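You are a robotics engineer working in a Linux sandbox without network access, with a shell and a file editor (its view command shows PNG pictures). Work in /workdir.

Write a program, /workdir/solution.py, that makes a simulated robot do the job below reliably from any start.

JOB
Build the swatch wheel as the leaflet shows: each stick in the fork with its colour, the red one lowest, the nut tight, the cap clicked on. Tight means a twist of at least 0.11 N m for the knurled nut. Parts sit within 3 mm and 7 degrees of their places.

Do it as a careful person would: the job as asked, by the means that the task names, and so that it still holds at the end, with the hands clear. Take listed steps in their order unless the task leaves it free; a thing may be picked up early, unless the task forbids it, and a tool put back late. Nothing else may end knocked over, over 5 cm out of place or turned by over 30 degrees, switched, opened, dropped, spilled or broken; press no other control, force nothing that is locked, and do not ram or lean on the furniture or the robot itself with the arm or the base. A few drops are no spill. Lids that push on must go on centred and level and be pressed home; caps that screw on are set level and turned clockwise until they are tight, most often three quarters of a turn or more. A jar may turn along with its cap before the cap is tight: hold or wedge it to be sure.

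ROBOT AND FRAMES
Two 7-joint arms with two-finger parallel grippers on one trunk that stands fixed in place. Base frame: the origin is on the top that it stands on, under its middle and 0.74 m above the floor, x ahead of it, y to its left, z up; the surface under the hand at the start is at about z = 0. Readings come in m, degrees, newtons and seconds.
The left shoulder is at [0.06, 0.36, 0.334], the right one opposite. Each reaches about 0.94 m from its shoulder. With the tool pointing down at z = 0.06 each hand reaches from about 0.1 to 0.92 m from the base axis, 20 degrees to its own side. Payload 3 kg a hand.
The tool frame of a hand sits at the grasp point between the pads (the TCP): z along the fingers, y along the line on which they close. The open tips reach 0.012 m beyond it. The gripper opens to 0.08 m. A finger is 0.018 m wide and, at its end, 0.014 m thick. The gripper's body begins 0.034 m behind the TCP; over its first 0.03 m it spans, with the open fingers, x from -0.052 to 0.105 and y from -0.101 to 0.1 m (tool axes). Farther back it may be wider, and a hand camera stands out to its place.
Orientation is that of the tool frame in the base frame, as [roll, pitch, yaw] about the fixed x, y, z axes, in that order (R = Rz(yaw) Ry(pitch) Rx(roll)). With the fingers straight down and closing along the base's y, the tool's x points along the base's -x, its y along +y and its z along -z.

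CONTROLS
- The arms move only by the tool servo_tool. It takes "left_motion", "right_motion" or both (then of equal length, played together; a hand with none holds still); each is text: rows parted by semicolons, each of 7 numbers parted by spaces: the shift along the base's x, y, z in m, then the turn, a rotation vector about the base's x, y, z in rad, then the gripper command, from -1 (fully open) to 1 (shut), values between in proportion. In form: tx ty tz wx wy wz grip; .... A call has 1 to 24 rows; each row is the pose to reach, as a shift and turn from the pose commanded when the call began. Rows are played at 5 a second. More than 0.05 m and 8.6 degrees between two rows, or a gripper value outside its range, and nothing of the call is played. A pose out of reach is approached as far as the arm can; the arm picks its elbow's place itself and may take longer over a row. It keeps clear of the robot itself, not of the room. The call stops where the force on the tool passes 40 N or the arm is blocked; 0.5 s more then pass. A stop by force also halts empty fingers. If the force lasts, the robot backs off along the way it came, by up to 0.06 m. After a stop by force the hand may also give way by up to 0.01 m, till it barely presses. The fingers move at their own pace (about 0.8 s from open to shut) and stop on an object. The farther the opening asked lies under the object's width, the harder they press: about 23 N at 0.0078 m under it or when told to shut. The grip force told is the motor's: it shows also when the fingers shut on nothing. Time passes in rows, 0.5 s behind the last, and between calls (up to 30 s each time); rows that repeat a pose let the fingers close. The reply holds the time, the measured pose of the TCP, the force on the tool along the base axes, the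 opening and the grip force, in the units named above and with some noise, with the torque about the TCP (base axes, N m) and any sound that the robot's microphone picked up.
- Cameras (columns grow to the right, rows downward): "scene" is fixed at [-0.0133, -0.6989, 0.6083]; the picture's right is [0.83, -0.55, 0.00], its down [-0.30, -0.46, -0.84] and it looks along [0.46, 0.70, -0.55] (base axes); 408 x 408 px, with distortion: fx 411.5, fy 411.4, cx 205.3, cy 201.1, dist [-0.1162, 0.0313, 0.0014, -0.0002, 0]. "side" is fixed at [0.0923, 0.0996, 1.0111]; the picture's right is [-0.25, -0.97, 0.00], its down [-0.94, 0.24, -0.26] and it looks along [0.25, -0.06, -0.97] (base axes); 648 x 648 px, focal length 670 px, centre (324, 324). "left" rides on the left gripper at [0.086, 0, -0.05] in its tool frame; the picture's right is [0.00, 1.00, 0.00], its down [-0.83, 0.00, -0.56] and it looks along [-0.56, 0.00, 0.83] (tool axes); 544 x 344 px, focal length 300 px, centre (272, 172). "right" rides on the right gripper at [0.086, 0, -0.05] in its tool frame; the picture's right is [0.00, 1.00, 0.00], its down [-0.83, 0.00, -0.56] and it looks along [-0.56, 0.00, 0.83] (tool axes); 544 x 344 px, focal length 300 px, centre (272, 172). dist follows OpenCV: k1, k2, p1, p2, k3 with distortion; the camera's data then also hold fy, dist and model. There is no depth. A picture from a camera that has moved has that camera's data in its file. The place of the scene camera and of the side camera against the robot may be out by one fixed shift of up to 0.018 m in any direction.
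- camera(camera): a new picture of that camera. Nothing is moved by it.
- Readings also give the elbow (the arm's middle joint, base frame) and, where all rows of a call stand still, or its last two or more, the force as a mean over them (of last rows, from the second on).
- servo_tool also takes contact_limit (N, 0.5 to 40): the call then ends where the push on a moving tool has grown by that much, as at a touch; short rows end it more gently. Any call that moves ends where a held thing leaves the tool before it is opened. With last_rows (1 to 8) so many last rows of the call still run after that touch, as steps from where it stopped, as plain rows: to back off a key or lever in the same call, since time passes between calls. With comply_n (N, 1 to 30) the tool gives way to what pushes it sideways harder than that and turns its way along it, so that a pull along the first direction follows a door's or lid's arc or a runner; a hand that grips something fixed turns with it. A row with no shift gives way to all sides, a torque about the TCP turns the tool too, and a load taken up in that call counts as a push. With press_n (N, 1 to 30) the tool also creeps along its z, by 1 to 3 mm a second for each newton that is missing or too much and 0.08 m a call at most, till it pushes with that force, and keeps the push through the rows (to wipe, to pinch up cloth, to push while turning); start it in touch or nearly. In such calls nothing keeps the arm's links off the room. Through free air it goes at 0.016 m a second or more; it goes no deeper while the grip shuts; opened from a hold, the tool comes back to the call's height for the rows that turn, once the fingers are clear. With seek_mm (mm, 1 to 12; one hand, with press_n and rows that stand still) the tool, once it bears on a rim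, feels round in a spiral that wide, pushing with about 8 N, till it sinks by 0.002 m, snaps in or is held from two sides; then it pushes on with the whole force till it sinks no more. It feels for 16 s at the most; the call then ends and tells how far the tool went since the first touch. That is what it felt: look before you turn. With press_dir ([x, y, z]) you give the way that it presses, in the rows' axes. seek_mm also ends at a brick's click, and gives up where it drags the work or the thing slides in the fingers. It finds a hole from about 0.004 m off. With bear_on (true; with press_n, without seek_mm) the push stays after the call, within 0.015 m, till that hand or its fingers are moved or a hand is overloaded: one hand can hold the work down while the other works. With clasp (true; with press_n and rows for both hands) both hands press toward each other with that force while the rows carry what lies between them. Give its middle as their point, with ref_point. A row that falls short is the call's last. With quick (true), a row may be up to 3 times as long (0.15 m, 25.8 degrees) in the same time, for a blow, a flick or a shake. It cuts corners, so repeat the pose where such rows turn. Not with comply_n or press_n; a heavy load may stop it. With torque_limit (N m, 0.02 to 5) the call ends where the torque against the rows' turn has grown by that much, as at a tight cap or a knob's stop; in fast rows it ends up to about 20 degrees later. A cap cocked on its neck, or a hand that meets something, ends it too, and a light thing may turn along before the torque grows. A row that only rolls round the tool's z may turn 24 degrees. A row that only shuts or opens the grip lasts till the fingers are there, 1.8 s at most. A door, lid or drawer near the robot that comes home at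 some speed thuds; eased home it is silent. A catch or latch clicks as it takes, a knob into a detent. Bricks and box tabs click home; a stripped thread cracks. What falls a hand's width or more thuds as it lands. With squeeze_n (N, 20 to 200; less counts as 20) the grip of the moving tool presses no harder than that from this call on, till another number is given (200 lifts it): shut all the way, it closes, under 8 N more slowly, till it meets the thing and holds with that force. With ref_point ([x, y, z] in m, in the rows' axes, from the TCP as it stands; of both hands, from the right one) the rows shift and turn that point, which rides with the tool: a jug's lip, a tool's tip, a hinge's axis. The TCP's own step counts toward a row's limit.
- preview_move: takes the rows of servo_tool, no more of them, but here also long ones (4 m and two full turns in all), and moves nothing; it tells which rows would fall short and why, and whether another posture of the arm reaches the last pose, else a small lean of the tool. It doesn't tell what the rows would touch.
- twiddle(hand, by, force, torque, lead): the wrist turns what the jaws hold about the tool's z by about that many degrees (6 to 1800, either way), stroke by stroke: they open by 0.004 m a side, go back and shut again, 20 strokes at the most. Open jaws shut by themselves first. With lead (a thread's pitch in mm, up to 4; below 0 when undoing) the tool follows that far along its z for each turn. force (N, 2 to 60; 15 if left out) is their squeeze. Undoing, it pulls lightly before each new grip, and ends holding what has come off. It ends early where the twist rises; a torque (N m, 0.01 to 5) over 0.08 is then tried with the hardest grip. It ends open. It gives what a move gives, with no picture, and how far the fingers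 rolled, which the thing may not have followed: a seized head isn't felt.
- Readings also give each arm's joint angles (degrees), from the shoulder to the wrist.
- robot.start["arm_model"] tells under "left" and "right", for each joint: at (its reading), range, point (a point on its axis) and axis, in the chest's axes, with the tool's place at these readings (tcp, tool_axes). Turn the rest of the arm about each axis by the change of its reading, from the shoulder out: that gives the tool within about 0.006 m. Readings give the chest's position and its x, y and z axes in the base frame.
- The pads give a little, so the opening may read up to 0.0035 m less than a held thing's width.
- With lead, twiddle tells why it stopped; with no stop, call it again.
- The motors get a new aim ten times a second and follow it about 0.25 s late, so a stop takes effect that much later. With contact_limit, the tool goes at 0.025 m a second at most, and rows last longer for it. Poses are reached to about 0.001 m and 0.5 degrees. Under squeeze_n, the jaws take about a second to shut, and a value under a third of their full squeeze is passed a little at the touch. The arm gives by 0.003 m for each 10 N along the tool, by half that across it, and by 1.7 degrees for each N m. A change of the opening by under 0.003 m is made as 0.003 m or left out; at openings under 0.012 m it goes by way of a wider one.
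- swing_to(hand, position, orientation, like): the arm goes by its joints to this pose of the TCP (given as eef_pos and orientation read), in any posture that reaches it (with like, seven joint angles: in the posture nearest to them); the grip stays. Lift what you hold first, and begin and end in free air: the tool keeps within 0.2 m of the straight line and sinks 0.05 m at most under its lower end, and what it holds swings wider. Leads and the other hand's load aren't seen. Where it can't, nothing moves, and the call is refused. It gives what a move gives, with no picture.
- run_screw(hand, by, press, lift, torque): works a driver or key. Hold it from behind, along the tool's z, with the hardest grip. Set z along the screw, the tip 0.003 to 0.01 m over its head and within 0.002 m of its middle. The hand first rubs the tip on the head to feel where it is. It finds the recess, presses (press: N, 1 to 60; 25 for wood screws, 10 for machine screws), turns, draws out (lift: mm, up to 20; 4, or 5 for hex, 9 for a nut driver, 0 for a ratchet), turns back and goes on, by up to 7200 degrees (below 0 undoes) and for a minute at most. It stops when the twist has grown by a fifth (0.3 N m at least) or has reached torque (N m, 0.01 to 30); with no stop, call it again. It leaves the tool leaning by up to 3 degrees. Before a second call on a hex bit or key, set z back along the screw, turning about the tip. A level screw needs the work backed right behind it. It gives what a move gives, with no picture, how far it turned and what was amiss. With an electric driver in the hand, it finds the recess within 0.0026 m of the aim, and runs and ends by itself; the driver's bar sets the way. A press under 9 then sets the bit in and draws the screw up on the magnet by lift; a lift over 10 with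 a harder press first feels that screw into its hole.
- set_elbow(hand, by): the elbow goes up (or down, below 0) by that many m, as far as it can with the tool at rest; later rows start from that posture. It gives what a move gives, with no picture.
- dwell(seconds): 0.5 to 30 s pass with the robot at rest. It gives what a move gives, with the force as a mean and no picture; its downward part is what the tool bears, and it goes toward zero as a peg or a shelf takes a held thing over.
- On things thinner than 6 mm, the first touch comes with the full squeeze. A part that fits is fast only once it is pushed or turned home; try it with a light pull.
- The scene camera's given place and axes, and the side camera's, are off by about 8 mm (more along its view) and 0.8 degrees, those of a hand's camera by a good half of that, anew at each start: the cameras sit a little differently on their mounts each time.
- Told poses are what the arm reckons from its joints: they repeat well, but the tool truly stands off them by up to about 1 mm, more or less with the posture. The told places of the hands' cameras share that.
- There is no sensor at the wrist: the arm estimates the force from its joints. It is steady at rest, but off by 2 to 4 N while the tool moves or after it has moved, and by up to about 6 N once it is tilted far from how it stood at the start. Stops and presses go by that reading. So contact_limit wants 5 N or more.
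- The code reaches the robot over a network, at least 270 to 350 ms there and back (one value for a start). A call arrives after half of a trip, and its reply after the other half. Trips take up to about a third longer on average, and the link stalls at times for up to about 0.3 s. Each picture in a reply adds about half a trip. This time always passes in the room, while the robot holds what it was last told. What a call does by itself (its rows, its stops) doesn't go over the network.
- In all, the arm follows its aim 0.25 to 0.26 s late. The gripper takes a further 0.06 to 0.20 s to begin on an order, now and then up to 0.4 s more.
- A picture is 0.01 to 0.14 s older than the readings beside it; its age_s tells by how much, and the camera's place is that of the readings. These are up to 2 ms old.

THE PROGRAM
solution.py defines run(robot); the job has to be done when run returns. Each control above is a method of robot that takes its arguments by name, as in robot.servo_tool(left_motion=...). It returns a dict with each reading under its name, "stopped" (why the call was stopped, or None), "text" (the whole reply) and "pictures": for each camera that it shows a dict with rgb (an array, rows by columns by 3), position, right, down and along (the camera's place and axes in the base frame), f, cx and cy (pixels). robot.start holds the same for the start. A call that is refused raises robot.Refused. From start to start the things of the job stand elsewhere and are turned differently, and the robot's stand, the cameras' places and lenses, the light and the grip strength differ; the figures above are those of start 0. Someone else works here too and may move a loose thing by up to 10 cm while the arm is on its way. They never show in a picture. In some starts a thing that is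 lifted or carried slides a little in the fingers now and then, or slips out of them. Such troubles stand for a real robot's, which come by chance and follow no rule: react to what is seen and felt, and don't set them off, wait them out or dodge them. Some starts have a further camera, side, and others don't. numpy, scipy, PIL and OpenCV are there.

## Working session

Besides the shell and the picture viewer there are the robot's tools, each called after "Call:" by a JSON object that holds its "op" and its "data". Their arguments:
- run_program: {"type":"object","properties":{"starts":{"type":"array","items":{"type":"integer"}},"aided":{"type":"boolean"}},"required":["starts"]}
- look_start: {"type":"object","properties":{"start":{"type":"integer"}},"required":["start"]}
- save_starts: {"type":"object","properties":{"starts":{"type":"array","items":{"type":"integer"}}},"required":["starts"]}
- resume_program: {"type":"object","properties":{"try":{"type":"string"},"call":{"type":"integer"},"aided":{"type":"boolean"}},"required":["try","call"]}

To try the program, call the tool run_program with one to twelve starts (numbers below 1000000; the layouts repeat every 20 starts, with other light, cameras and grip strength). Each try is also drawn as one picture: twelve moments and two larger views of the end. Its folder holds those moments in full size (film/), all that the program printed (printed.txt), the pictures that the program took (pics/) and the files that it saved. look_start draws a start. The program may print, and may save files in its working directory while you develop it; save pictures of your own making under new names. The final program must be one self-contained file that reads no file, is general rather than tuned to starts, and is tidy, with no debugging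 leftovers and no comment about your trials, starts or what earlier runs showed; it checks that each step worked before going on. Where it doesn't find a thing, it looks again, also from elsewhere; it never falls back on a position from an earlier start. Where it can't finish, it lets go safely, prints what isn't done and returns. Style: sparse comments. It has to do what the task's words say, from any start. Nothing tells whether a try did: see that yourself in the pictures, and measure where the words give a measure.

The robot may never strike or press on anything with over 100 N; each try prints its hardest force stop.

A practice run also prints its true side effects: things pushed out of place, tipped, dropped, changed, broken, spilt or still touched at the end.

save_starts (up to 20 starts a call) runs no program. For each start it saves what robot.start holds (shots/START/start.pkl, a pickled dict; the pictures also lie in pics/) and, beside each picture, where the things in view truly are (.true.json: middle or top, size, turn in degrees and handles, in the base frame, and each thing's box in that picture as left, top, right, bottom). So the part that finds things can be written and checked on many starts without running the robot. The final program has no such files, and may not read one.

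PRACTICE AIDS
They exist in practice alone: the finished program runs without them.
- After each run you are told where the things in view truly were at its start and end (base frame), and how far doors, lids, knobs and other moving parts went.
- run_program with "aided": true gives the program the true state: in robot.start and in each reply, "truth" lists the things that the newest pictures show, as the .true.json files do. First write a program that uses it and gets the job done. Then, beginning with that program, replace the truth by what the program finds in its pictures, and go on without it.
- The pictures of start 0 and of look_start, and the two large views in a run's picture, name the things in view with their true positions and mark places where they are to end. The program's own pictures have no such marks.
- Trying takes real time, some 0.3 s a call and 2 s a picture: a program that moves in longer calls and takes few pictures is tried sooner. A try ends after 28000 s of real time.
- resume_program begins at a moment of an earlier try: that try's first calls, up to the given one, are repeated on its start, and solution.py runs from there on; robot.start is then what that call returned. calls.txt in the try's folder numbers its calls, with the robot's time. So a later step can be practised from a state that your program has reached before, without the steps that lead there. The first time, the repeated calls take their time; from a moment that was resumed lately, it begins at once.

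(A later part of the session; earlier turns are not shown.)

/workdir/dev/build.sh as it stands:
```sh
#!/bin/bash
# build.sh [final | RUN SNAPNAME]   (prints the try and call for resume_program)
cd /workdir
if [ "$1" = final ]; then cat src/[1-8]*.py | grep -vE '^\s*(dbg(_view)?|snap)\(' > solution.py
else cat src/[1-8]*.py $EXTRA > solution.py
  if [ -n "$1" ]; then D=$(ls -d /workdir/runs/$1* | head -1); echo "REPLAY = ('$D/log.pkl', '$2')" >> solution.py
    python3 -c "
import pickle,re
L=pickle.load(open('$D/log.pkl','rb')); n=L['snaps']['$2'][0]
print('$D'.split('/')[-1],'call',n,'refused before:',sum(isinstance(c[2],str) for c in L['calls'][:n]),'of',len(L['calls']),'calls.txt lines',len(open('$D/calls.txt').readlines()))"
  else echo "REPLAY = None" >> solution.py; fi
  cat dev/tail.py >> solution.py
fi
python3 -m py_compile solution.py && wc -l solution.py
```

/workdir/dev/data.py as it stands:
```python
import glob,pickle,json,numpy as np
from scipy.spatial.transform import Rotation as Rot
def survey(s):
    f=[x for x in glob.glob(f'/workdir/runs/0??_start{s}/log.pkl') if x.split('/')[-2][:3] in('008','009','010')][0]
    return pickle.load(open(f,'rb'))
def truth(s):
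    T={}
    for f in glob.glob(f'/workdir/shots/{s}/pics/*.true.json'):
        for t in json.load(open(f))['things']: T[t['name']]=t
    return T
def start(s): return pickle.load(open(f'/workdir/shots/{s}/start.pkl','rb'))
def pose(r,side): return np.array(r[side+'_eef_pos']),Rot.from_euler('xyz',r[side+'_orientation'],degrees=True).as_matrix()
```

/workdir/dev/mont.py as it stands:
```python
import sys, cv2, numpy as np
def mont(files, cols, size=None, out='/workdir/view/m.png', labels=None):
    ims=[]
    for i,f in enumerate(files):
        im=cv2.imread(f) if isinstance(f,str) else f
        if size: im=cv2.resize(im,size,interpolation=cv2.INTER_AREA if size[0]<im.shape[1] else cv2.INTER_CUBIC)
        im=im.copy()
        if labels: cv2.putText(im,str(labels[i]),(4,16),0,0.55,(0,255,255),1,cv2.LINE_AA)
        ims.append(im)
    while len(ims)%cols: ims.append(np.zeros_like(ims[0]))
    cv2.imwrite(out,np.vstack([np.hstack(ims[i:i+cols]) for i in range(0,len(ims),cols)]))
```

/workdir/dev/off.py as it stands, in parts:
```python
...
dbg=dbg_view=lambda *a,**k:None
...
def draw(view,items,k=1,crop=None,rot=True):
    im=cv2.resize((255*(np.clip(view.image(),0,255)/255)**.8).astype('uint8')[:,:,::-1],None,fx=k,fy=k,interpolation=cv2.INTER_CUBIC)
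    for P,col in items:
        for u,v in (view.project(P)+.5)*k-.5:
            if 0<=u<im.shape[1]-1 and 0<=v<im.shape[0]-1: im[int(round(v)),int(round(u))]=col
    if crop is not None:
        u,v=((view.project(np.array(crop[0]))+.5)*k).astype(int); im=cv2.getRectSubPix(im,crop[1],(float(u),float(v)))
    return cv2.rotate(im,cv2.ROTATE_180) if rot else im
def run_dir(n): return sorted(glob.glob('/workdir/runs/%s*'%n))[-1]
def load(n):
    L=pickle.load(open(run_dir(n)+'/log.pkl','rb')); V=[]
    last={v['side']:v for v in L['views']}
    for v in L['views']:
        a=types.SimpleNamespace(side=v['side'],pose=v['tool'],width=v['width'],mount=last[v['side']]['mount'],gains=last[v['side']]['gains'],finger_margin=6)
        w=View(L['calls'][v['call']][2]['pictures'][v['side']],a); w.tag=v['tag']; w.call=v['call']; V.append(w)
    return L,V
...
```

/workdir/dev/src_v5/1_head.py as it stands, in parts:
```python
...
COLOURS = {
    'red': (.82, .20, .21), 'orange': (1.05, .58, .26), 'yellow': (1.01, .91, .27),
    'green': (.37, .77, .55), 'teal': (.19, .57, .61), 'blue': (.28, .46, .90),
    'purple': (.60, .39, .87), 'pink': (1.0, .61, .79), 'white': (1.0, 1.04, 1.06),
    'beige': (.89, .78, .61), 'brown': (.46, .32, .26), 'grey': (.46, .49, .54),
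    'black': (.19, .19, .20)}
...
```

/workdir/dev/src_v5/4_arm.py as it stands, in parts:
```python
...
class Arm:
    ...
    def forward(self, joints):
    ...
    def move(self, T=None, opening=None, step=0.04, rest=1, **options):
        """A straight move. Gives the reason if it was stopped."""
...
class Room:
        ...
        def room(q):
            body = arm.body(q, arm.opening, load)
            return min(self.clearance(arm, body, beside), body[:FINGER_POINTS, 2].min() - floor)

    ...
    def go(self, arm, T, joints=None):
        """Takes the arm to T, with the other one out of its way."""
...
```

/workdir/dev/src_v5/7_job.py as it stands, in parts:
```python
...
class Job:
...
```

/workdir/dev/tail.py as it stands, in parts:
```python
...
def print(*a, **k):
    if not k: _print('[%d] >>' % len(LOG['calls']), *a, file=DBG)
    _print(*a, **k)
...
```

```bash
cd /workdir; cat dev/off.py; cat dev/lint.py; cat dev/ed.py
```

```text
import sys,glob,pickle,time,types; sys.path.insert(0,'/workdir/dev')
import numpy as np, cv2
dbg=dbg_view=lambda *a,**k:None
for f in sorted(glob.glob('/workdir/src/[1-8]*.py')): exec(compile(open(f).read(),f,'exec'))
from data import survey,truth,start
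from mont import mont
np.set_printoptions(precision=2,suppress=True,linewidth=170)
def told_pose(r,side):
    T=shift(*r[side+'_eef_pos']); T[:3,:3]=Rotation.from_euler('xyz',r[side+'_orientation'],degrees=True).as_matrix(); return T
def told_cam(p):
    T=shift(*p['position']); T[:3,:3]=Rotation.from_matrix(np.c_[p['right'],p['down'],p['along']]).as_matrix(); return T
def old_views(log):
    arms={}; out=[]
    for l in log:
        side=l['side']; pic=l['pic'] if 'pic' in l else l['pictures'][side]; T=told_pose(l['arm'],side)
        if side not in arms:
            m=np.median(pic['rgb'].reshape(-1,3),0)/TABLE_TINT
            arms[side]=types.SimpleNamespace(mount=inv(T)@told_cam(pic),gains=(m.mean()/m).astype('float32'),finger_margin=50,side=side)
        a=arms[side]; a.pose=T; a.width=l['arm'][side+'_gripper_width']; out.append(View(pic,a))
    return out
def draw(view,items,k=1,crop=None,rot=True):
    im=cv2.resize((255*(np.clip(view.image(),0,255)/255)**.8).astype('uint8')[:,:,::-1],None,fx=k,fy=k,interpolation=cv2.INTER_CUBIC)
    for P,col in items:
        for u,v in (view.project(P)+.5)*k-.5:
            if 0<=u<im.shape[1]-1 and 0<=v<im.shape[0]-1: im[int(round(v)),int(round(u))]=col
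    if crop is not None:
        u,v=((view.project(np.array(crop[0]))+.5)*k).astype(int); im=cv2.getRectSubPix(im,crop[1],(float(u),float(v)))
    return cv2.rotate(im,cv2.ROTATE_180) if rot else im
def run_dir(n): return sorted(glob.glob('/workdir/runs/%s*'%n))[-1]
def load(n):
    L=pickle.load(open(run_dir(n)+'/log.pkl','rb')); V=[]
    last={v['side']:v for v in L['views']}
    for v in L['views']:
        a=types.SimpleNamespace(side=v['side'],pose=v['tool'],width=v['width'],mount=last[v['side']]['mount'],gains=last[v['side']]['gains'],finger_margin=6)
        w=View(L['calls'][v['call']][2]['pictures'][v['side']],a); w.tag=v['tag']; w.call=v['call']; V.append(w)
    return L,V
def pts(T,o): return apply(T,o[:,:3])
def show(V,idx,cols=3,k=1,out='/workdir/view/a.png'):
    mont([draw(V[i],[]) for i in idx],cols,None if cols<=3 else (1632//cols,1032//cols),out,['%d %s'%(i,V[i].tag) for i in idx])
def recal(L,V,B=None,upto=None,verbose=False):
    B=L['base'] if B is None else B
    for side in ('left','right'):
        W=[v for v in V if v.arm.side==side]; seen=[]
        for v in W:
            if upto is not None and v.call>upto: continue
            b,sh=fit_base(v,B,loose=True)
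            if sh>.75 and v.colours(pts(b,base_outline(v,b,())))[1].mean()>.55: seen.append((v.tool,inv(v.camera)@b))
        told=W[0].arm.mount
        def misses(x):
            rows=[x[:3]/.01,x[3:6]/.015,x[8:9]/.0002]
            for tool,base in seen:
                e=inv(placed(x[6:9],x[9]))@tool@nudged(told,x)@base; far=length(base[:3,3])**2
                rows+=[e[:3,3]/(.0003+far*np.array([.003,.003,.008])),rotvec(e)/(.015,.015,.003)]
            return np.concatenate(rows)
        f=least_squares(misses,np.r_[np.zeros(6),B[:3,3],yaw_of(B)],loss='soft_l1',x_scale=[.001]*9+[.1])
        if verbose: print(side,len(seen),f.x[:9]*1e3,'cost %.1f'%f.cost)
        for v in W: v.arm.mount=nudged(told,f.x)
    return placed((*f.x[6:8],0),f.x[9])
def zoom(v,c,outl,size=270,span=.04):
    k=size/(span*300/length(v.eye-c)); im=draw(v,[],k,(c,(size,size)),rot=False)
    for P,col in outl:
        for u in (v.project(P)-v.project(c))*k+(size-1)/2: cv2.circle(im,tuple(int(round(a)) for a in u),1,col,-1)
    return cv2.rotate(im,cv2.ROTATE_180)
def zpart(v,kind,T,**k): return zoom(v,middle_of(kind,T),[(pts(T,part_outline(kind,v.eye_in(T))),(0,0,255))],**k)
def states(n):
    L,V=load(n); S=pickle.load(open(run_dir(n)+'/states.pkl','rb'))
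    for v,s in zip(V,S): v.s=types.SimpleNamespace(**s); v.run=n; v.arm.holds,v.arm.held=s['holds'],s['held']
    return L,V
RUNS=['036_start101','036_start102','036_start105','036_start115']+['038_start%d'%s for s in (103,106,107,108,109,110,111)]
def dataset(f='/workdir/dev/held.pkl'):
    out=[]
    for d in pickle.load(open(f,'rb')):
        v=object.__new__(View); v.__dict__.update(d); out.append(v)
    return out
def job_at(run,label,L=None):
    import io
    L=L or pickle.load(open(run_dir(run)+'/log.pkl','rb')); rb=types.SimpleNamespace(start=L['start'],Refused=KeyError)
    class U(pickle.Unpickler):
        def persistent_load(s,p): return rb if p=='robot' else globals()[p]
    job=U(io.BytesIO(L['snaps'][label][2])).load(); fresh=Job(rb)
    for a,b in list(zip(fresh.room.arms,job.room.arms))+[(getattr(fresh,n),getattr(job,n)) for n in ('room','lookout','planner')]+[(fresh,job)]:
        for k,v in a.__dict__.items(): b.__dict__.setdefault(k,v)
    return job
def desc(p): return p and '%s%d%s@%.0f(%.1f)'%(p.arm.side[0],p.grasp.lean,'s'*p.grasp.shallow,p.grasp.pose[0,3]*1e3,p.cost)
Grasp.__new__.__defaults__=(None,)
import ast,builtins,re,sys
s=open('/workdir/solution.py').read(); t=ast.parse(s)
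stored={n.id for n in ast.walk(t) if isinstance(n,ast.Name) and not isinstance(n.ctx,ast.Load)}|{n.name for n in ast.walk(t) if isinstance(n,(ast.FunctionDef,ast.ClassDef,ast.ExceptHandler))}|{a.arg for a in ast.walk(t) if isinstance(a,ast.arg)}|{(a.asname or a.name) for a in ast.walk(t) if isinstance(a,ast.alias)}
loaded={n.id for n in ast.walk(t) if isinstance(n,ast.Name) and isinstance(n.ctx,ast.Load)}; attrs={n.attr for n in ast.walk(t) if isinstance(n,ast.Attribute) and isinstance(n.ctx,ast.Load)}
sattrs={n.attr for n in ast.walk(t) if isinstance(n,ast.Attribute) and not isinstance(n.ctx,ast.Load)}
print('undefined',loaded-stored-set(dir(builtins)))
print('unused',stored-loaded-attrs-{None}, sattrs-attrs)
own={n.attr for n in ast.walk(t) if isinstance(n,ast.Attribute) and re.search(r'(^|\.)(self|room|arm|lookout|planner|view)$',ast.unparse(n.value))}
print('unknown attrs',own-stored-sattrs)
print('long',[i+1 for i,l in enumerate(s.split('\n')) if len(l)>125 and 'dbg' not in l])
def sub(path, a, b, n=1):
    s=open(path).read(); assert s.count(a)>=1, (path,a); open(path,'w').write(s.replace(a,b) if n==0 else s.replace(a,b,n))
def between(path, a, b, new):
    s=open(path).read(); i=s.index(a); j=s.index(b,i) if b else len(s); open(path,'w').write(s[:i]+new+s[j:])
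H,W,T,A,K,P,J=['/workdir/src/%s.py'%n for n in ('1_head','2_view','3_things','4_arm','5_look','6_plan','7_job')]
```

```bash
cd /workdir; cat > dev/x6.py <<'EOF'

_carry, FAULT = Job.carry, {}
def carry(self, arm, T, joints):
    rng = FAULT.setdefault('rng', np.random.default_rng(int(self.robot.start['pictures']['left']['rgb'].astype(int).sum())))
    if FAULT.get('n', 0) < 3 and rng.random() < (0.1 if arm.holds in COLOURS else 0.25):
        FAULT['n'] = FAULT.get('n', 0) + 1
        f = float(np.clip(rng.uniform(-0.2, 1.1), 0, 1))
        q = arm.joints + f * (joints - arm.joints)
        try:
            if f > 0: self.room.go(arm, T if f == 1 else arm.forward(q)[0], q)
        except Trouble: pass
        print('INJECT drop', arm.holds, round(f, 2), (arm.pose[:3, 3] * 1e3).round())
        arm.move(opening=arm.width + 0.005); arm.move(opening=0.0)
    _carry(self, arm, T, joints)
Job.carry = carry
EOF
EXTRA=dev/x6.py dev/build.sh
```

```text
1888 solution.py
```

Call:
{"op": "run_program", "data": {"starts": [129,121,122,123]}}

```text
start 129: the program ran to its end; ended at 1700 s after 708 calls; force stops 0; side effects: none; picture: runs/043_start129/film.png
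truly, at the start (base frame, m): hub collar middle [0.274, 0.086, 0.006], turned 69.0 degrees; red display stick middle [0.415, 0.181, 0.018], turned 13.0 degrees; orange display stick middle [0.3, -0.264, 0.018], turned -1.0 degrees; yellow display stick middle [0.394, 0.274, 0.018], turned 13.0 degrees; green display stick middle [0.43, 0.118, 0.018], turned 13.0 degrees; teal display stick middle [0.299, -0.328, 0.018], turned -1.0 degrees; blue display stick middle [0.408, 0.212, 0.018], turned 13.0 degrees; purple display stick middle [0.301, -0.232, 0.018], turned -1.0 degrees; pink display stick middle [0.298, -0.392, 0.018], turned -1.0 degrees; white display stick middle [0.422, 0.15, 0.018], turned 13.0 degrees; beige display stick middle [0.3, -0.296, 0.018], turned -1.0 degrees; brown display stick middle [0.401, 0.243, 0.018], turned 13.0 degrees; grey display stick middle [0.437, 0.087, 0.018], turned 13.0 degrees; black display stick middle [0.298, -0.36, 0.018], turned -1.0 degrees; hub washer middle [0.292, 0.195, 0.004], turned -16.0 degrees; knurled nut middle [0.48, -0.27, 0.006], turned 149.0 degrees
truly, at the end (base frame, m): hub collar middle [0.32, -0.1, 0.018], turned 68.0 degrees; red display stick middle [0.264, -0.1, 0.026], turned -180.0 degrees; orange display stick middle [0.271, -0.074, 0.028], turned 153.0 degrees; yellow display stick middle [0.288, -0.054, 0.031], turned 125.0 degrees; green display stick middle [0.314, -0.045, 0.033], turned 97.0 degrees; teal display stick middle [0.36, -0.08, 0.034], turned 75.0 degrees; blue display stick middle [0.408, 0.212, 0.018], turned 13.0 degrees; purple display stick middle [0.421, -0.302, 0.002], turned -45.0 degrees; pink display stick middle [0.298, -0.392, 0.018], turned -1.0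 degrees; white display stick middle [0.422, 0.15, 0.018], turned 13.0 degrees; beige display stick middle [0.3, -0.296, 0.018], turned -1.0 degrees; brown display stick middle [0.401, 0.243, 0.018], turned 13.0 degrees; grey display stick middle [0.437, 0.087, 0.018], turned 13.0 degrees; black display stick middle [0.298, -0.36, 0.018], turned -1.0 degrees; hub washer middle [0.292, 0.195, 0.004], turned -16.0 degrees; knurled nut middle [0.48, -0.27, 0.006], turned 149.0 degrees
INJECT drop cap 0.89 [ 497. -489.  112.]
Setback: the cap slipped out of the fingers
Setback: the right arm was stopped on its way: stopped (right hand): the held thing left the tool; the commanded pose is now the measured one
INJECT drop teal 0.92 [345. -83. 123.]
Setback: the teal stick slipped out of the fingers
Setback: the teal stick is nowhere to be seen
Setback: the teal stick is nowhere to be seen
Setback: the teal stick is nowhere to be seen
Setback: the teal stick is nowhere to be seen
Setback: the teal stick is nowhere to be seen
Setback: the teal stick is nowhere to be seen
Not done: fit the teal stick, fit the blue stick, fit the purple stick, fit the pink stick, fit the white stick, fit the beige stick, fit the brown stick, fit the grey stick, fit the black stick, fit the washer, fit the nut, tighten the nut, fit the cap, click the cap on.
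calls 708 views 175 cpu 516

start 121: the program ran to its end; ended at 674 s after 300 calls; force stops 0; side effects: none; picture: runs/043_start121/film.png
truly, at the start (base frame, m): hub collar middle [0.236, -0.119, 0.006], turned 27.0 degrees; red display stick middle [0.463, 0.165, 0.018], turned 22.0 degrees; orange display stick middle [0.343, -0.275, 0.018], turned 18.0 degrees; yellow display stick middle [0.427, 0.254, 0.018], turned 22.0 degrees; green display stick middle [0.487, 0.106, 0.018], turned 22.0 degrees; teal display stick middle [0.363, -0.336, 0.018], turned 18.0 degrees; blue display stick middle [0.451, 0.195, 0.018], turned 22.0 degrees; purple display stick middle [0.333, -0.245, 0.018], turned 18.0 degrees; pink display stick middle [0.383, -0.397, 0.018], turned 18.0 degrees; white display stick middle [0.475, 0.135, 0.018], turned 22.0 degrees; beige display stick middle [0.353, -0.306, 0.018], turned 18.0 degrees; brown display stick middle [0.439, 0.224, 0.018], turned 22.0 degrees; grey display stick middle [0.499, 0.076, 0.018], turned 22.0 degrees; black display stick middle [0.373, -0.366, 0.018], turned 18.0 degrees; hub washer middle [0.176, -0.021, 0.004], turned -4.0 degrees; knurled nut middle [0.222, -0.423, 0.006], turned -29.0 degrees
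truly, at the end (base frame, m): hub collar middle [0.37, -0.1, 0.018], turned -2.0 degrees; red display stick middle [0.37, -0.049, 0.018], turned -122.0 degrees; orange display stick middle [0.343, -0.275, 0.018], turned 18.0 degrees; yellow display stick middle [0.427, 0.254, 0.018], turned 22.0 degrees; green display stick middle [0.487, 0.106, 0.018], turned 22.0 degrees; teal display stick middle [0.363, -0.336, 0.018], turned 18.0 degrees; blue display stick middle [0.451, 0.195, 0.018], turned 22.0 degrees; purple display stick middle [0.333, -0.245, 0.018], turned 18.0 degrees; pink display stick middle [0.383, -0.397, 0.018], turned 18.0 degrees; white display stick middle [0.475, 0.135, 0.018], turned 22.0 degrees; beige display stick middle [0.353, -0.306, 0.018], turned 18.0 degrees; brown display stick middle [0.439, 0.224, 0.018], turned 22.0 degrees; grey display stick middle [0.499, 0.076, 0.018], turned 22.0 degrees; black display stick middle [0.373, -0.366, 0.018], turned 18.0 degrees; hub washer middle [0.176, -0.021, 0.004], turned -4.0 degrees; knurled nut middle [0.511, -0.42, 0.006], turned -113.0 degrees
INJECT drop collar 0.07 [ 244. -118.  114.]
Setback: the collar slipped out of the fingers
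INJECT drop red 0.75 [377. -40. 125.]
Setback: the red stick slipped out of the fingers
Setback: the red stick is not where it was
Setback: the red stick is not where it was
Setback: the red stick is not where it was
Setback: the red stick is not where it was
Setback: the red stick is not where it was
Setback: the red stick is not where it was
Not done: fit the red stick, fit the orange stick, fit the yellow stick, fit the green stick, fit the teal stick, fit the blue stick, fit the purple stick, fit the pink stick, fit the white stick, fit the beige stick, fit the brown stick, fit the grey stick, fit the black stick, fit the washer, fit the nut, tighten the nut, fit the cap, click the cap on.
calls 300 views 73 cpu 123

start 122: the program ran to its end; ended at 947 s after 445 calls; force stops 0; side effects: none; picture: runs/043_start122/film.png
truly, at the start (base frame, m): hub collar middle [0.174, 0.031, 0.006], turned -66.0 degrees; red display stick middle [0.465, 0.118, 0.018], turned 12.0 degrees; orange display stick middle [0.333, -0.348, 0.018], turned 5.0 degrees; yellow display stick middle [0.444, 0.211, 0.018], turned 12.0 degrees; green display stick middle [0.479, 0.055, 0.018], turned 12.0 degrees; teal display stick middle [0.338, -0.412, 0.018], turned 5.0 degrees; blue display stick middle [0.458, 0.149, 0.018], turned 12.0 degrees; purple display stick middle [0.331, -0.316, 0.018], turned 5.0 degrees; pink display stick middle [0.343, -0.475, 0.018], turned 5.0 degrees; white display stick middle [0.472, 0.087, 0.018], turned 12.0 degrees; beige display stick middle [0.336, -0.38, 0.018], turned 5.0 degrees; brown display stick middle [0.451, 0.18, 0.018], turned 12.0 degrees; grey display stick middle [0.486, 0.024, 0.018], turned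 12.0 degrees; black display stick middle [0.341, -0.443, 0.018], turned 5.0 degrees; hub washer middle [0.194, -0.154, 0.004], turned -155.0 degrees; knurled nut middle [0.266, -0.012, 0.006], turned -91.0 degrees
truly, at the end (base frame, m): hub collar middle [0.302, -0.134, 0.018], turned 112.0 degrees; red display stick middle [0.465, 0.118, 0.018], turned 12.0 degrees; orange display stick middle [0.333, -0.348, 0.018], turned 5.0 degrees; yellow display stick middle [0.444, 0.211, 0.018], turned 12.0 degrees; green display stick middle [0.332, 0.06, 0.002], turned -44.0 degrees; teal display stick middle [0.338, -0.412, 0.018], turned 5.0 degrees; blue display stick middle [0.458, 0.149, 0.018], turned 12.0 degrees; purple display stick middle [0.331, -0.316, 0.018], turned 5.0 degrees; pink display stick middle [0.343, -0.475, 0.018], turned 5.0 degrees; white display stick middle [0.472, 0.087, 0.018], turned 12.0 degrees; beige display stick middle [0.336, -0.38, 0.018], turned 5.0 degrees; brown display stick middle [0.451, 0.18, 0.018], turned 12.0 degrees; grey display stick middle [0.33, 0.15, 0.002], turned 135.0 degrees; black display stick middle [0.205, 0.085, 0.002], turned 146.0 degrees; hub washer middle [0.21, -0.03, 0.004], turned 5.0 degrees; knurled nut middle [0.266, -0.012, 0.006], turned -91.0 degrees
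INJECT drop grey 0.68 [307.  48. 118.]
Setback: the grey stick slipped out of the fingers
INJECT drop collar 0.89 [ 302. -134.  125.]
Setback: the collar slipped out of the fingers
Setback: the fingers missed the collar
Setback: the collar is not where it was
Setback: the collar is not where it was
Setback: the collar is not where it was
Setback: the collar is not where it was
Setback: the collar is not where it was
Not done: fit the collar, fit the red stick, fit the orange stick, fit the yellow stick, fit the green stick, fit the teal stick, fit the blue stick, fit the purple stick, fit the pink stick, fit the white stick, fit the beige stick, fit the brown stick, fit the grey stick, fit the black stick, fit the washer, fit the nut, tighten the nut, fit the cap, click the cap on.
calls 445 views 77 cpu 174

start 123: the program ran to its end; ended at 1031 s after 531 calls; force stops 0; side effects: none; picture: runs/043_start123/film.png
truly, at the start (base frame, m): hub collar middle [0.25, -0.134, 0.006], turned -179.0 degrees; red display stick middle [0.271, 0.242, 0.018], turned 20.0 degrees; orange display stick middle [0.399, -0.235, 0.018], turned -13.0 degrees; yellow display stick middle [0.238, 0.332, 0.018], turned 20.0 degrees; green display stick middle [0.293, 0.182, 0.018], turned 20.0 degrees; teal display stick middle [0.384, -0.298, 0.018], turned -13.0 degrees; blue display stick middle [0.26, 0.272, 0.018], turned 20.0 degrees; purple display stick middle [0.406, -0.204, 0.018], turned -13.0 degrees; pink display stick middle [0.369, -0.36, 0.018], turned -13.0 degrees; white display stick middle [0.282, 0.212, 0.018], turned 20.0 degrees; beige display stick middle [0.391, -0.266, 0.018], turned -13.0 degrees; brown display stick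 middle [0.249, 0.302, 0.018], turned 20.0 degrees; grey display stick middle [0.304, 0.152, 0.018], turned 20.0 degrees; black display stick middle [0.376, -0.329, 0.018], turned -13.0 degrees; hub washer middle [0.511, 0.346, 0.004], turned 82.0 degrees; knurled nut middle [0.332, -0.489, 0.006], turned 78.0 degrees
truly, at the end (base frame, m): hub collar middle [0.37, -0.05, 0.018], turned -179.0 degrees; red display stick middle [0.315, -0.05, 0.026], turned 180.0 degrees; orange display stick middle [0.321, -0.024, 0.028], turned 152.0 degrees; yellow display stick middle [0.338, -0.004, 0.031], turned 125.0 degrees; green display stick middle [0.363, 0.006, 0.033], turned 97.0 degrees; teal display stick middle [0.39, 0.002, 0.035], turned 69.0 degrees; blue display stick middle [0.412, -0.013, 0.037], turned 41.0 degrees; purple display stick middle [0.424, -0.037, 0.039], turned 14.0 degrees; pink display stick middle [0.424, -0.063, 0.041], turned -14.0 degrees; white display stick middle [0.412, -0.087, 0.043], turned -41.0 degrees; beige display stick middle [0.39, -0.102, 0.045], turned -69.0 degrees; brown display stick middle [0.363, -0.105, 0.047], turned -97.0 degrees; grey display stick middle [0.333, 0.05, 0.012], turned 110.0 degrees; black display stick middle [0.376, -0.329, 0.018], turned -13.0 degrees; hub washer middle [0.511, 0.346, 0.004], turned 82.0 degrees; knurled nut middle [0.332, -0.489, 0.006], turned 78.0 degrees
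INJECT drop grey 0.5 [337.  33. 128.]
Setback: the grey stick slipped out of the fingers
Setback: the grey stick is not where it was
Setback: the grey stick cannot be reached
Setback: the grey stick cannot be reached
Setback: the grey stick cannot be reached
Setback: the grey stick cannot be reached
Setback: the grey stick cannot be reached
Not done: fit the grey stick, fit the black stick, fit the washer, fit the nut, tighten the nut, fit the cap, click the cap on.
calls 531 views 141 cpu 117
```

```bash
cd /workdir; grep -n -B12 -A12 "held thing left" runs/043_start129/dbg.txt | cut -c1-190 | head -60
```

```text
295-[210]   r [ 434.1 -390.6  112.8] w 0.0249 F [ 0.2 -1.  -1. ] q [ -8.3  -1.    3.7 160.7   0.6  20.3  -5. ] 
296-[211]   r [ 434.  -390.4  112.6] w 0.0188 F [ 0.1 -0.8 -1.4] q [ -8.3  -1.    3.7 160.7   0.6  20.3  -5. ] 
297-[212] view 46 take
298-[212] stick orange [ 0.72  0.19 -0.19] 0.9815 [1.   0.56 0.27]
299-[213]   r [ 435.3 -389.8   38.2] w 0.0188 F [-0.5  0.2 -1.7] q [ -4.4  15.2  -0.1 158.2   0.3   6.6  -5.5] 
300-[214] view 47 take
301-[214] stick orange [ 0.56 -0.03  0.27] 0.8611 [0.74 0.46 0.33]
302-[215]   r [ 435.3 -390.3   15.1] w 0.0188 F [ 0.2 -0.4 -0.7] q [ -4.5  20.3   0.  156.8   0.4   2.9  -5.6] 
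303-[216]   r [ 435.3 -390.2   12.5] w 0.0188 F [-1.6 -0.2  1.7] q [ -4.4  20.9  -0.1 156.7   0.4   2.4  -5.6] 
304-[217]   r [ 435.4 -390.2   12.5] w 0.0099 F [-1.3  0.2  1.9] q [ -4.5  20.9   0.  156.7   0.4   2.4  -5.6] 
305-[218]   r [ 435.  -389.9   31. ] w 0.0099 F [-0.6  0.6 -1.6] q [ -4.3  16.8  -0.1 157.9   0.4   5.3  -5.5] 
306-[219]   r [ 435.1 -389.7  110.9] w 0.0099 F [ 0.9  1.3 -3.1] q [ -4.1  -0.5  -0.5 160.5   0.   20.   -5.2] 
307:[220]   r [ 430.  -318.8  113.6] w 0.0 F [ 0.5  1.4 -1.6] q [  1.7  -1.6   4.7 161.2  -0.6  20.5 -23.6] stopped (right hand): the held thing left the tool; the commanded pose is now the 
308:[220] >> Setback: the right arm was stopped on its way: stopped (right hand): the held thing left the tool; the commanded pose is now the measured one
309-[221]   r [ 430.9 -319.7  113.8] w 0.0 F [ 0.5  1.  -1.8] q [  1.7  -1.5   4.6 161.1  -0.6  20.5 -23.5] 
310-[222]   r [ 430.9 -319.7  113.7] w 0.0101 F [ 0.5  0.9 -1.8] q [  1.7  -1.5   4.6 161.1  -0.6  20.5 -23.5] 
311-[223]   r [324.7 -93.6 136.9] w 0.0101 F [ 0.2  0.2 -1.7] q [ 37.4  -2.6   8.  153.9   0.4  38.7  -0.2] 
312-[224]   r [324.7 -93.4 137.2] w 0.08 F [ 0.4  0.3 -1.1] q [ 37.3  -2.6   8.  153.9   0.6  38.7  -0.3] 
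313-[225] view 48 view_from
314-[225] base [ 320.27 -100.25   -0.08] [ 0.   -0.    0.05] 1.0
315-[225] seated [ 0.   7.5 -1.4] 1.9275 0.3916 0.3974
316-[226]   r [313.  -95.  136.6] w 0.08 F [ 0.   1.1 -1.8] q [ 40.1  -6.7   7.7 161.2 -19.9  27.5 -69.6] 
317-[227]   r [313.1 -95.  136.5] w 0.08 F [ 0.1  1.2 -1.8] q [ 40.   -6.7   7.8 161.2 -19.8  27.5 -69.4] 
318-[228] view 49 view_from
319-[228] base [ 320.34 -100.03   -0.07] [0.01 0.01 0.06] 0.9495
320-[228] seated [ 0.  10.5  1.4] 1.8613 0.4116 0.4159
```

```bash
cd /workdir; for s in 129 121 122 123; do echo "## $s"; awk '/INJECT/{c++} c>0' runs/043_start$s/dbg.txt | grep -vE '^\[[0-9]+\]   [lr] ' | grep -E "INJECT|>>|spot|search|PLAN|examine|on pin|seated|stick |part " | tail -n 22 | cut -c1-200; done
```

```text
## 129
[312] stick teal [ 0.21 -0.05  0.09] 1.0 None
[317] >> INJECT drop teal 0.92 [345. -83. 123.]
[321] >> Setback: the teal stick slipped out of the fingers
[326] seated [ 0.   9.  -0.7] 2.0194 0.3362 0.3614
[329] seated [0.  0.  1.4] 2.0339 0.2805 0.2805
[387] >> Setback: the teal stick is nowhere to be seen
[390] seated [ 0.  15.   1.4] 2.0447 0.3303 0.354
[393] seated [0.  0.  0.7] 2.0379 0.2804 0.2804
[451] >> Setback: the teal stick is nowhere to be seen
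[454] seated [ 0.   9.  -0.7] 2.0609 0.3122 0.3321
[457] seated [0.  0.  1.4] 2.0405 0.2728 0.2728
[515] >> Setback: the teal stick is nowhere to be seen
[518] seated [ 0.  10.5  0.7] 2.0305 0.3548 0.3776
[521] seated [0.  1.5 1.4] 2.0537 0.2868 0.2868
[579] >> Setback: the teal stick is nowhere to be seen
[582] seated [ 0.   9.  -0.7] 2.1091 0.3576 0.3818
[585] seated [ 0.   7.5 -1.4] 2.041 0.2929 0.2953
[643] >> Setback: the teal stick is nowhere to be seen
[646] seated [ 0.  10.5  0.7] 2.0449 0.3703 0.3834
[649] seated [0.  0.  1.4] 2.0366 0.2997 0.2997
[707] >> Setback: the teal stick is nowhere to be seen
[708] >> Not done: fit the teal stick, fit the blue stick, fit the purple stick, fit the pink stick, fit the white stick, fit the beige stick, fit the brown stick, fit the grey stick, fit the black st
## 121
[250] spot red [400.06  -2.85  17.  ] [-0.53 -0.85  0.  ] [0. 0. 1.] 0.5512 [[0.93 0.19 0.2 ]
[250] search found red [400.06  -2.85  17.  ]
[250] PLAN red right 1.94 lean 15 [2.07 0.   7.73] False [  20.72    8.33   24.01  152.63    1.62    5.16 -195.35] [ 56.09  17.91   3.11 129.42  17.94  41.91  44.75]
[253] stick red [ 0.58 -2.24  0.01] 0.4352 [1.15 0.69 0.75]
[253] >> Setback: the red stick is not where it was
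[262] spot red [399.72  -3.14  17.  ] [-0.53 -0.85  0.  ] [0. 0. 1.] 0.5659 [[0.94 0.19 0.21]
[262] search found red [399.72  -3.14  17.  ]
[262] PLAN red right 2.0 lean 0 [-0.  0.  8.] False [  46.4    11.73   -0.    138.98   -0.     29.28 -191.45] [ 64.56  14.18  -0.   137.86  -0.    27.95  64.56]
[265] stick red [ 0.43 -2.18  0.  ] 0.4352 [0.99 0.44 0.46]
[265] >> Setback: the red stick is not where it was
[274] spot red [399.72  -3.28  17.  ] [-0.53 -0.85  0.  ] [0. 0. 1.] 0.537 [[0.93 0.2  0.21]
[280] spot red [399.94  -3.42  17.  ] [-0.54 -0.84  0.  ] [0. 0. 1.] 0.5656 [[0.93 0.2  0.21]
[280] search found red [399.94  -3.42  17.  ]
[280] PLAN red left 2.4 lean 0 [-0.  0.  8.] False [ 46.91  12.34   0.   138.03   0.    29.63 -75.62] [ 51.6   -5.13  -0.   166.19   0.    18.95  51.59]
[286] stick red [-1.39 -2.55  0.03] 0.4444 [0.99 0.61 0.65]
[286] >> Setback: the red stick is not where it was
[295] spot red [400.72  -1.9   14.79] [-0.53 -0.85  0.01] [-0.03  0.03  1.  ] 0.5691 [[0.86 0.22 0.23]
[295] search found red [400.72  -1.9   14.79]
[295] PLAN red left 1.86 lean 15 [2.07 0.   7.73] False [ 55.56  14.21  -3.48 134.69 -23.1   36.17 -50.35] [ 45.93  -0.15  -0.06 155.82  18.29  36.3   29.96]
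[298] stick red [ 1.03 -1.54  0.  ] 0.5093 [1.   0.57 0.61]
[298] >> Setback: the red stick is not where it was
[300] >> Not done: fit the red stick, fit the orange stick, fit the yellow stick, fit the green stick, fit the teal stick, fit the blue stick, fit the purple stick, fit the pink stick, fit the white s
## 122
[351] >> Setback: the collar is not where it was
[354] search found collar [172.28 114.22   9.02]
[371] examine collar (array([173.93, 114.26,   9.05]), array([-0.59, -0.81,  0.  ])) [0.44 0.49 0.4  0.41 0.42 0.31 0.45 0.48 0.39]
[371] PLAN collar left 4.39 lean -22 [ 2.   0.  16.5] False [ 126.7   -11.7   -51.51  163.53  -37.2    45.63 -197.82] [ 40.04  -0.21  -0.09 161.36  69.41  52.26  24.02]
[376] part collar [171.92 109.61   9.03] [-2.01 -4.65 -0.02] 0.2894
[376] >> Setback: the collar is not where it was
[379] search found collar [172.87 114.17   9.03]
[396] examine collar (array([174.  , 115.39,   8.92]), array([-0.56, -0.83,  0.  ])) [0.47 0.44 0.26 0.45 0.28 0.37 0.48 0.44 0.26]
[396] PLAN collar right 4.24 lean -22 [ 2.   0.  16.5] False [ 75.15   8.81  -5.35 148.97 -78.86   4.59  92.28] [ 61.22  33.36   2.04 105.52  12.45  87.59  12.51]
[404] part collar [170.83 109.7    8.91] [-3.17 -5.69 -0.02] 0.3036
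[404] >> Setback: the collar is not where it was
[407] search found collar [157.8  108.76   9.  ]
[414] examine collar (array([172.88, 113.53,   9.03]), array([-0.6, -0.8,  0. ])) [0.43 0.45 0.38 0.31 0.4  0.4 ]
[414] PLAN collar left 6.21 lean -22 [ 2.   0.  16.5] False [ 127.93  -12.02  -52.49  163.58  -37.93   45.76 -197.79] [ 40.04  -0.21  -0.09 161.36  69.41  52.26  24.02]
[421] part collar [171.98 109.79   9.01] [-0.9  -3.74 -0.02] 0.2798
[421] >> Setback: the collar is not where it was
[424] search found collar [189.28 103.36   8.97]
[438] examine collar (array([173.76, 112.33,   9.14]), array([-0.53, -0.85,  0.  ])) [0.49 0.54 0.26 0.47 0.53 0.31 0.5  0.35 0.34]
[438] PLAN collar right 5.36 lean -22 [ 2.   0.  16.5] False [ 73.63   8.68  -4.87 149.21 -81.45   3.31  91.54] [ 61.22  33.36   2.04 105.52  12.45  87.59  12.51]
[442] part collar [172.95 111.31   9.17] [-0.81 -1.03  0.03] 0.2675
[442] >> Setback: the collar is not where it was
[445] >> Not done: fit the collar, fit the red stick, fit the orange stick, fit the yellow stick, fit the green stick, fit the teal stick, fit the blue stick, fit the purple stick, fit the pink stick,
## 123
[457] PLAN grey left 1.15 lean 0 [50. -0.  8.] False [ 50.74  -1.5   -0.14 164.77  27.47   7.91 -46.21] [ 22.3    1.61  -0.   157.1   -0.    21.3   22.3 ]
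[460] stick grey [0.44 0.08 0.02] 0.5109 [0.64 0.76 0.88]
[460] >> Setback: the grey stick is not where it was
[469] spot grey [351.35  -2.25  18.76] [-0.34  0.93 -0.15] [-0.04  0.14  0.99] 0.8171 [[0.52 0.55 0.62]
[469] search found grey [351.35  -2.25  18.76]
[469] >> Setback: the grey stick cannot be reached
[478] spot grey [351.3   -2.43  18.68] [-0.34  0.93 -0.14] [-0.04  0.13  0.99] 0.7813 [[0.53 0.57 0.64]
[478] search found grey [351.3   -2.43  18.68]
[478] >> Setback: the grey stick cannot be reached
[487] spot grey [351.51  -2.23  18.81] [-0.34  0.93 -0.15] [-0.04  0.14  0.99] 0.818 [[0.52 0.55 0.62]
[487] search found grey [351.51  -2.23  18.81]
[487] >> Setback: the grey stick cannot be reached
[496] spot grey [351.2   -2.34  18.7 ] [-0.34  0.93 -0.15] [-0.03  0.15  0.99] 0.813 [[0.53 0.56 0.63]
[496] search found grey [351.2   -2.34  18.7 ]
[496] >> Setback: the grey stick cannot be reached
[505] spot grey [342.24  23.2   14.79] [-0.34  0.93 -0.15] [-0.05  0.14  0.99] 0.5087 [[0.63 0.73 0.87]
[514] spot grey [342.41  23.39  15.2 ] [-0.34  0.92 -0.17] [-0.06  0.16  0.99] 0.5218 [[0.62 0.72 0.84]
[520] spot grey [342.13  23.58  15.69] [-0.34  0.93 -0.14] [-0.05  0.13  0.99] 0.5057 [[0.62 0.73 0.84]
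[529] spot grey [351.32  -2.43  18.73] [-0.34  0.93 -0.15] [-0.04  0.15  0.99] 0.7991 [[0.54 0.57 0.65]
[529] search found grey [351.32  -2.43  18.73]
[529] >> Setback: the grey stick cannot be reached
[531] >> Not done: fit the grey stick, fit the black stick, fit the washer, fit the nut, tighten the nut, fit the cap, click the cap on.
```

```bash
cd /workdir/dev; cat > t44.py <<'EOF'
from off import *
ims=[];lab=[]
for run,calls in (('043_start129',(326,329)),('043_start121',(250,253)),('043_start122',None),('043_start123',(469,460))):
    L,V=load(run)
    if calls is None:
        n=[int(l[1:l.index(']')]) for l in open(run_dir(run)+'/dbg.txt') if 'on pin collar' in l]
        calls=n[:2]
    for c in calls:
        v=[v for v in V if v.call<c][-1]
        ims.append(draw(v,[])); lab.append('%s %d'%(run[-3:],c))
mont(ims,3,None,'/workdir/view/a.png',lab)
EOF
python3 t44.py; awk '/INJECT/{c++} c>1' ../runs/043_start122/dbg.txt | grep -vE '^\[[0-9]+\]   [lr] |view' | head -30 | cut -c1-170
```

```text
[294] >> INJECT drop collar 0.89 [ 302. -134.  125.]
[298] >> Setback: the collar slipped out of the fingers
[303] base [ 319.95 -150.03    0.01] [-0.    0.   -0.02] 0.9999
[303] on pin collar 55.2632 0.0705
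[306] base [ 319.82 -149.99   -0.02] [0.   0.   0.06] 0.9088
[306] on pin collar 52.6343 0.1487
[309] search found collar [278.24 -18.84   8.99]
[323] examine collar (array([253.68,  53.59,   9.  ]), array([-0.77, -0.64, -0.  ])) [0.43 0.43 0.23 0.43 0.41 0.26 0.42 0.26 0.43]
[323] PLAN collar right 0.0 lean 0 [ 0.  0. 14.] False [ 65.23   8.29  -0.   146.87  -0.01  24.83 -64.22] [  72.94    2.92   -0.    154.82   -0.02   22.26 -152.05]
[327] part collar [253.39  53.73   8.95] [-0.29  0.13 -0.04] 0.613
[329] part collar [255.4   53.63   8.94] [ 2.01 -0.09 -0.02] 0.4196
[331] >> Setback: the fingers missed the collar
[337] search found collar [174.72 111.43   9.02]
[344] examine collar (array([172.33, 113.8 ,   9.06]), array([-0.57, -0.82,  0.  ])) [0.42 0.45 0.39 0.34 0.37 0.37]
[344] PLAN collar left 2.91 lean -22 [ 2.   0.  16.5] False [ 124.38  -10.79  -48.79  163.32  -35.14   45.3  -197.9 ] [ 40.04  -0.21  -0.09 161.36  69.41  52.26  24.02]
[351] part collar [171.62 109.51   9.07] [-0.71 -4.29  0.01] 0.2999
[351] >> Setback: the collar is not where it was
[354] search found collar [172.28 114.22   9.02]
[371] examine collar (array([173.93, 114.26,   9.05]), array([-0.59, -0.81,  0.  ])) [0.44 0.49 0.4  0.41 0.42 0.31 0.45 0.48 0.39]
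[371] PLAN collar left 4.39 lean -22 [ 2.   0.  16.5] False [ 126.7   -11.7   -51.51  163.53  -37.2    45.63 -197.82] [ 40.04  -0.21  -0.09 161.36  69.41  52.26  24.02]
[372] route 2
[376] part collar [171.92 109.61   9.03] [-2.01 -4.65 -0.02] 0.2894
[376] >> Setback: the collar is not where it was
[379] search found collar [172.87 114.17   9.03]
[396] examine collar (array([174.  , 115.39,   8.92]), array([-0.56, -0.83,  0.  ])) [0.47 0.44 0.26 0.45 0.28 0.37 0.48 0.44 0.26]
[396] PLAN collar right 4.24 lean -22 [ 2.   0.  16.5] False [ 75.15   8.81  -5.35 148.97 -78.86   4.59  92.28] [ 61.22  33.36   2.04 105.52  12.45  87.59  12.51]
[404] part collar [170.83 109.7    8.91] [-3.17 -5.69 -0.02] 0.3036
[404] >> Setback: the collar is not where it was
[407] search found collar [157.8  108.76   9.  ]
[414] examine collar (array([172.88, 113.53,   9.03]), array([-0.6, -0.8,  0. ])) [0.43 0.45 0.38 0.31 0.4  0.4 ]
```

View /workdir/view/a.png

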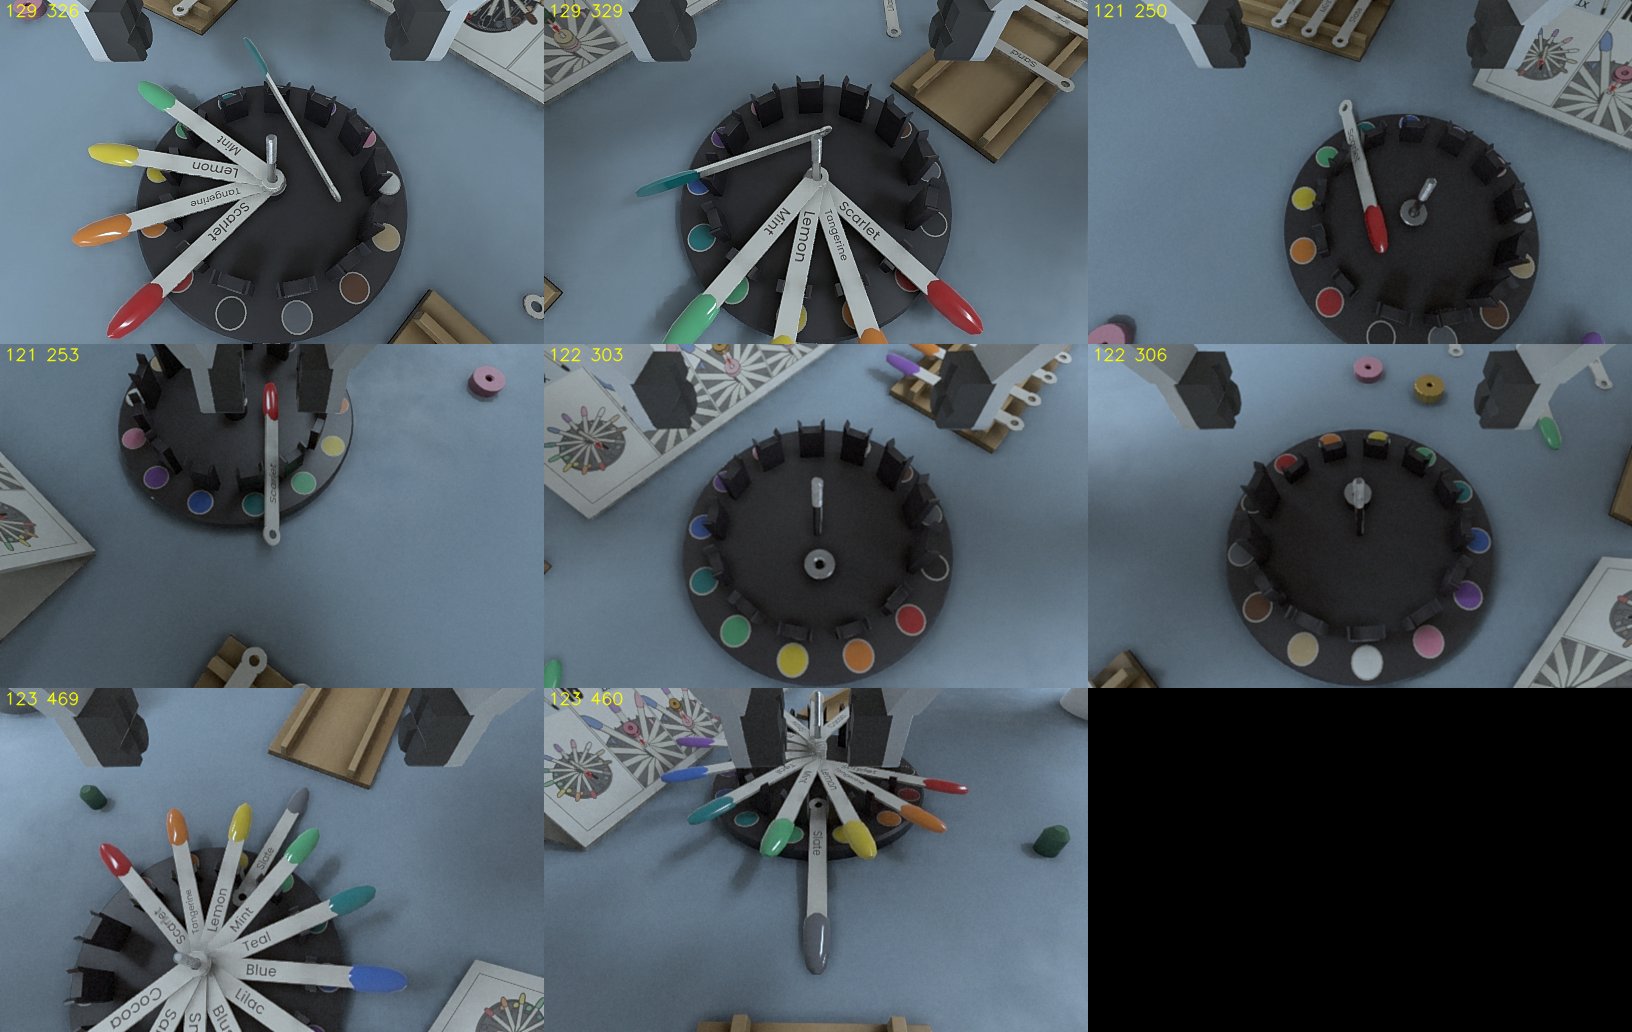

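```bash
cd /workdir; for d in runs/03[6-9]* runs/04*; do [ -f $d/dbg.txt ] || continue; n=$(grep -c "PLAN" $d/dbg.txt); s=$(grep "SLID" $d/dbg.txt | sed -E 's/ +/ /g' | awk '{printf "%s ", $3}'); l=$(grep -c "held thing left" $d/dbg.txt); echo "$(basename $d) takes=$n left=$l slid: $s"; done | grep -v "left=0 slid: $"; ls -d runs/03[6-9]* runs/04* | wc -l; grep -h SLID runs/039*/dbg.txt runs/04*/dbg.txt | sed -E 's/ +/ /g' | cut -c1-170 | head -20; sed -n '/held thing left/,$p' runs/043_start129/dbg.txt | grep -E "spot|search|PLAN" | head -4 | cut -c1-150
```

```text
039_start104 takes=19 left=0 slid: black 
039_start109 takes=18 left=0 slid: washer 
042_start112 takes=20 left=0 slid: nut 
042_start113 takes=21 left=0 slid: nut 
042_start114 takes=20 left=0 slid: washer 
042_start117 takes=21 left=0 slid: collar 
042_start120 takes=20 left=0 slid: pink 
043_start129 takes=11 left=2 slid: green 
30
[487] held black [0.88 0.11 0.12] [-0.01 -0.02 -0.28] 0.7444 [ 0.38 -0.01 3.4 ] [0.03 6.9 0.05] 0.8062 3.3852 SLID
[473] held washer [ 1.03 -0.08 0.62] [-0. 0.07 0. ] 0.8049 [ 0.87 -0.06 0.75] [-0.06 0.36 0. ] 0.7927 3.9165 SLID
[483] held nut [-0.91 -0.18 -0.53] [ 0.01 -0.11 -0. ] 0.9304 [-0.54 -0.13 -0.79] [ 0.05 -0.67 -0. ] 0.9421 3.5097 SLID
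[513] held nut [-0.89 0.17 -0.48] [ 0. -0.18 0. ] 0.8992 [-0.62 0.13 -0.63] [ 0.04 -0.98 0. ] 0.9431 3.495 SLID
[462] held washer [0.06 0.05 0.05] [ 0. -0. -0.] 0.036 [ 1.15 0.17 -4.69] [ 0.01 -0.94 0. ] 0.8917 10.3472 SLID
[243] held collar [0.65 0.05 0.44] [0. 0.03 0. ] 0.6794 [ 2.54 0.09 -0.6 ] [ 0.04 -1.01 -0. ] 0.7354 2.8719 SLID
[330] held pink [1.18 0.12 0.26] [-0.02 0.01 -0.24] 0.946 [ 1.54 0.07 -0.35] [-0.01 -1.03 -0.07] 0.95 4.7958 SLID
[298] held green [ 0.81 -0.14 0.32] [0.04 0.02 0.15] 0.9828 [ 0.56 -0.16 0.63] [0.04 0.7 0.2 ] 0.9483 3.3644 SLID
[237] spot orange [ 391.02 -325.17    4.47] [ 0.95  0.3  -0.03] [ 0.03 -0.    1.  ] 0.9868 [[1.   0.56 0.26]
[237] search found orange [ 391.02 -325.17    4.47]
[237] PLAN orange left 3.19 lean 0 [30.  0. 12.] True [61.12 56.16  0.51 63.36  1.42 61.52 77.97] [  62.36   12.78    0.    136.93    0.     30.29 -14
[262] PLAN yellow right 0.88 lean 0 [40.  0.  8.] False [63.31 41.55 -0.04 88.45 -0.12 49.89 50.9 ] [ 51.03  -2.88  -0.   160.52  -0.    22.36 -73.52]
```

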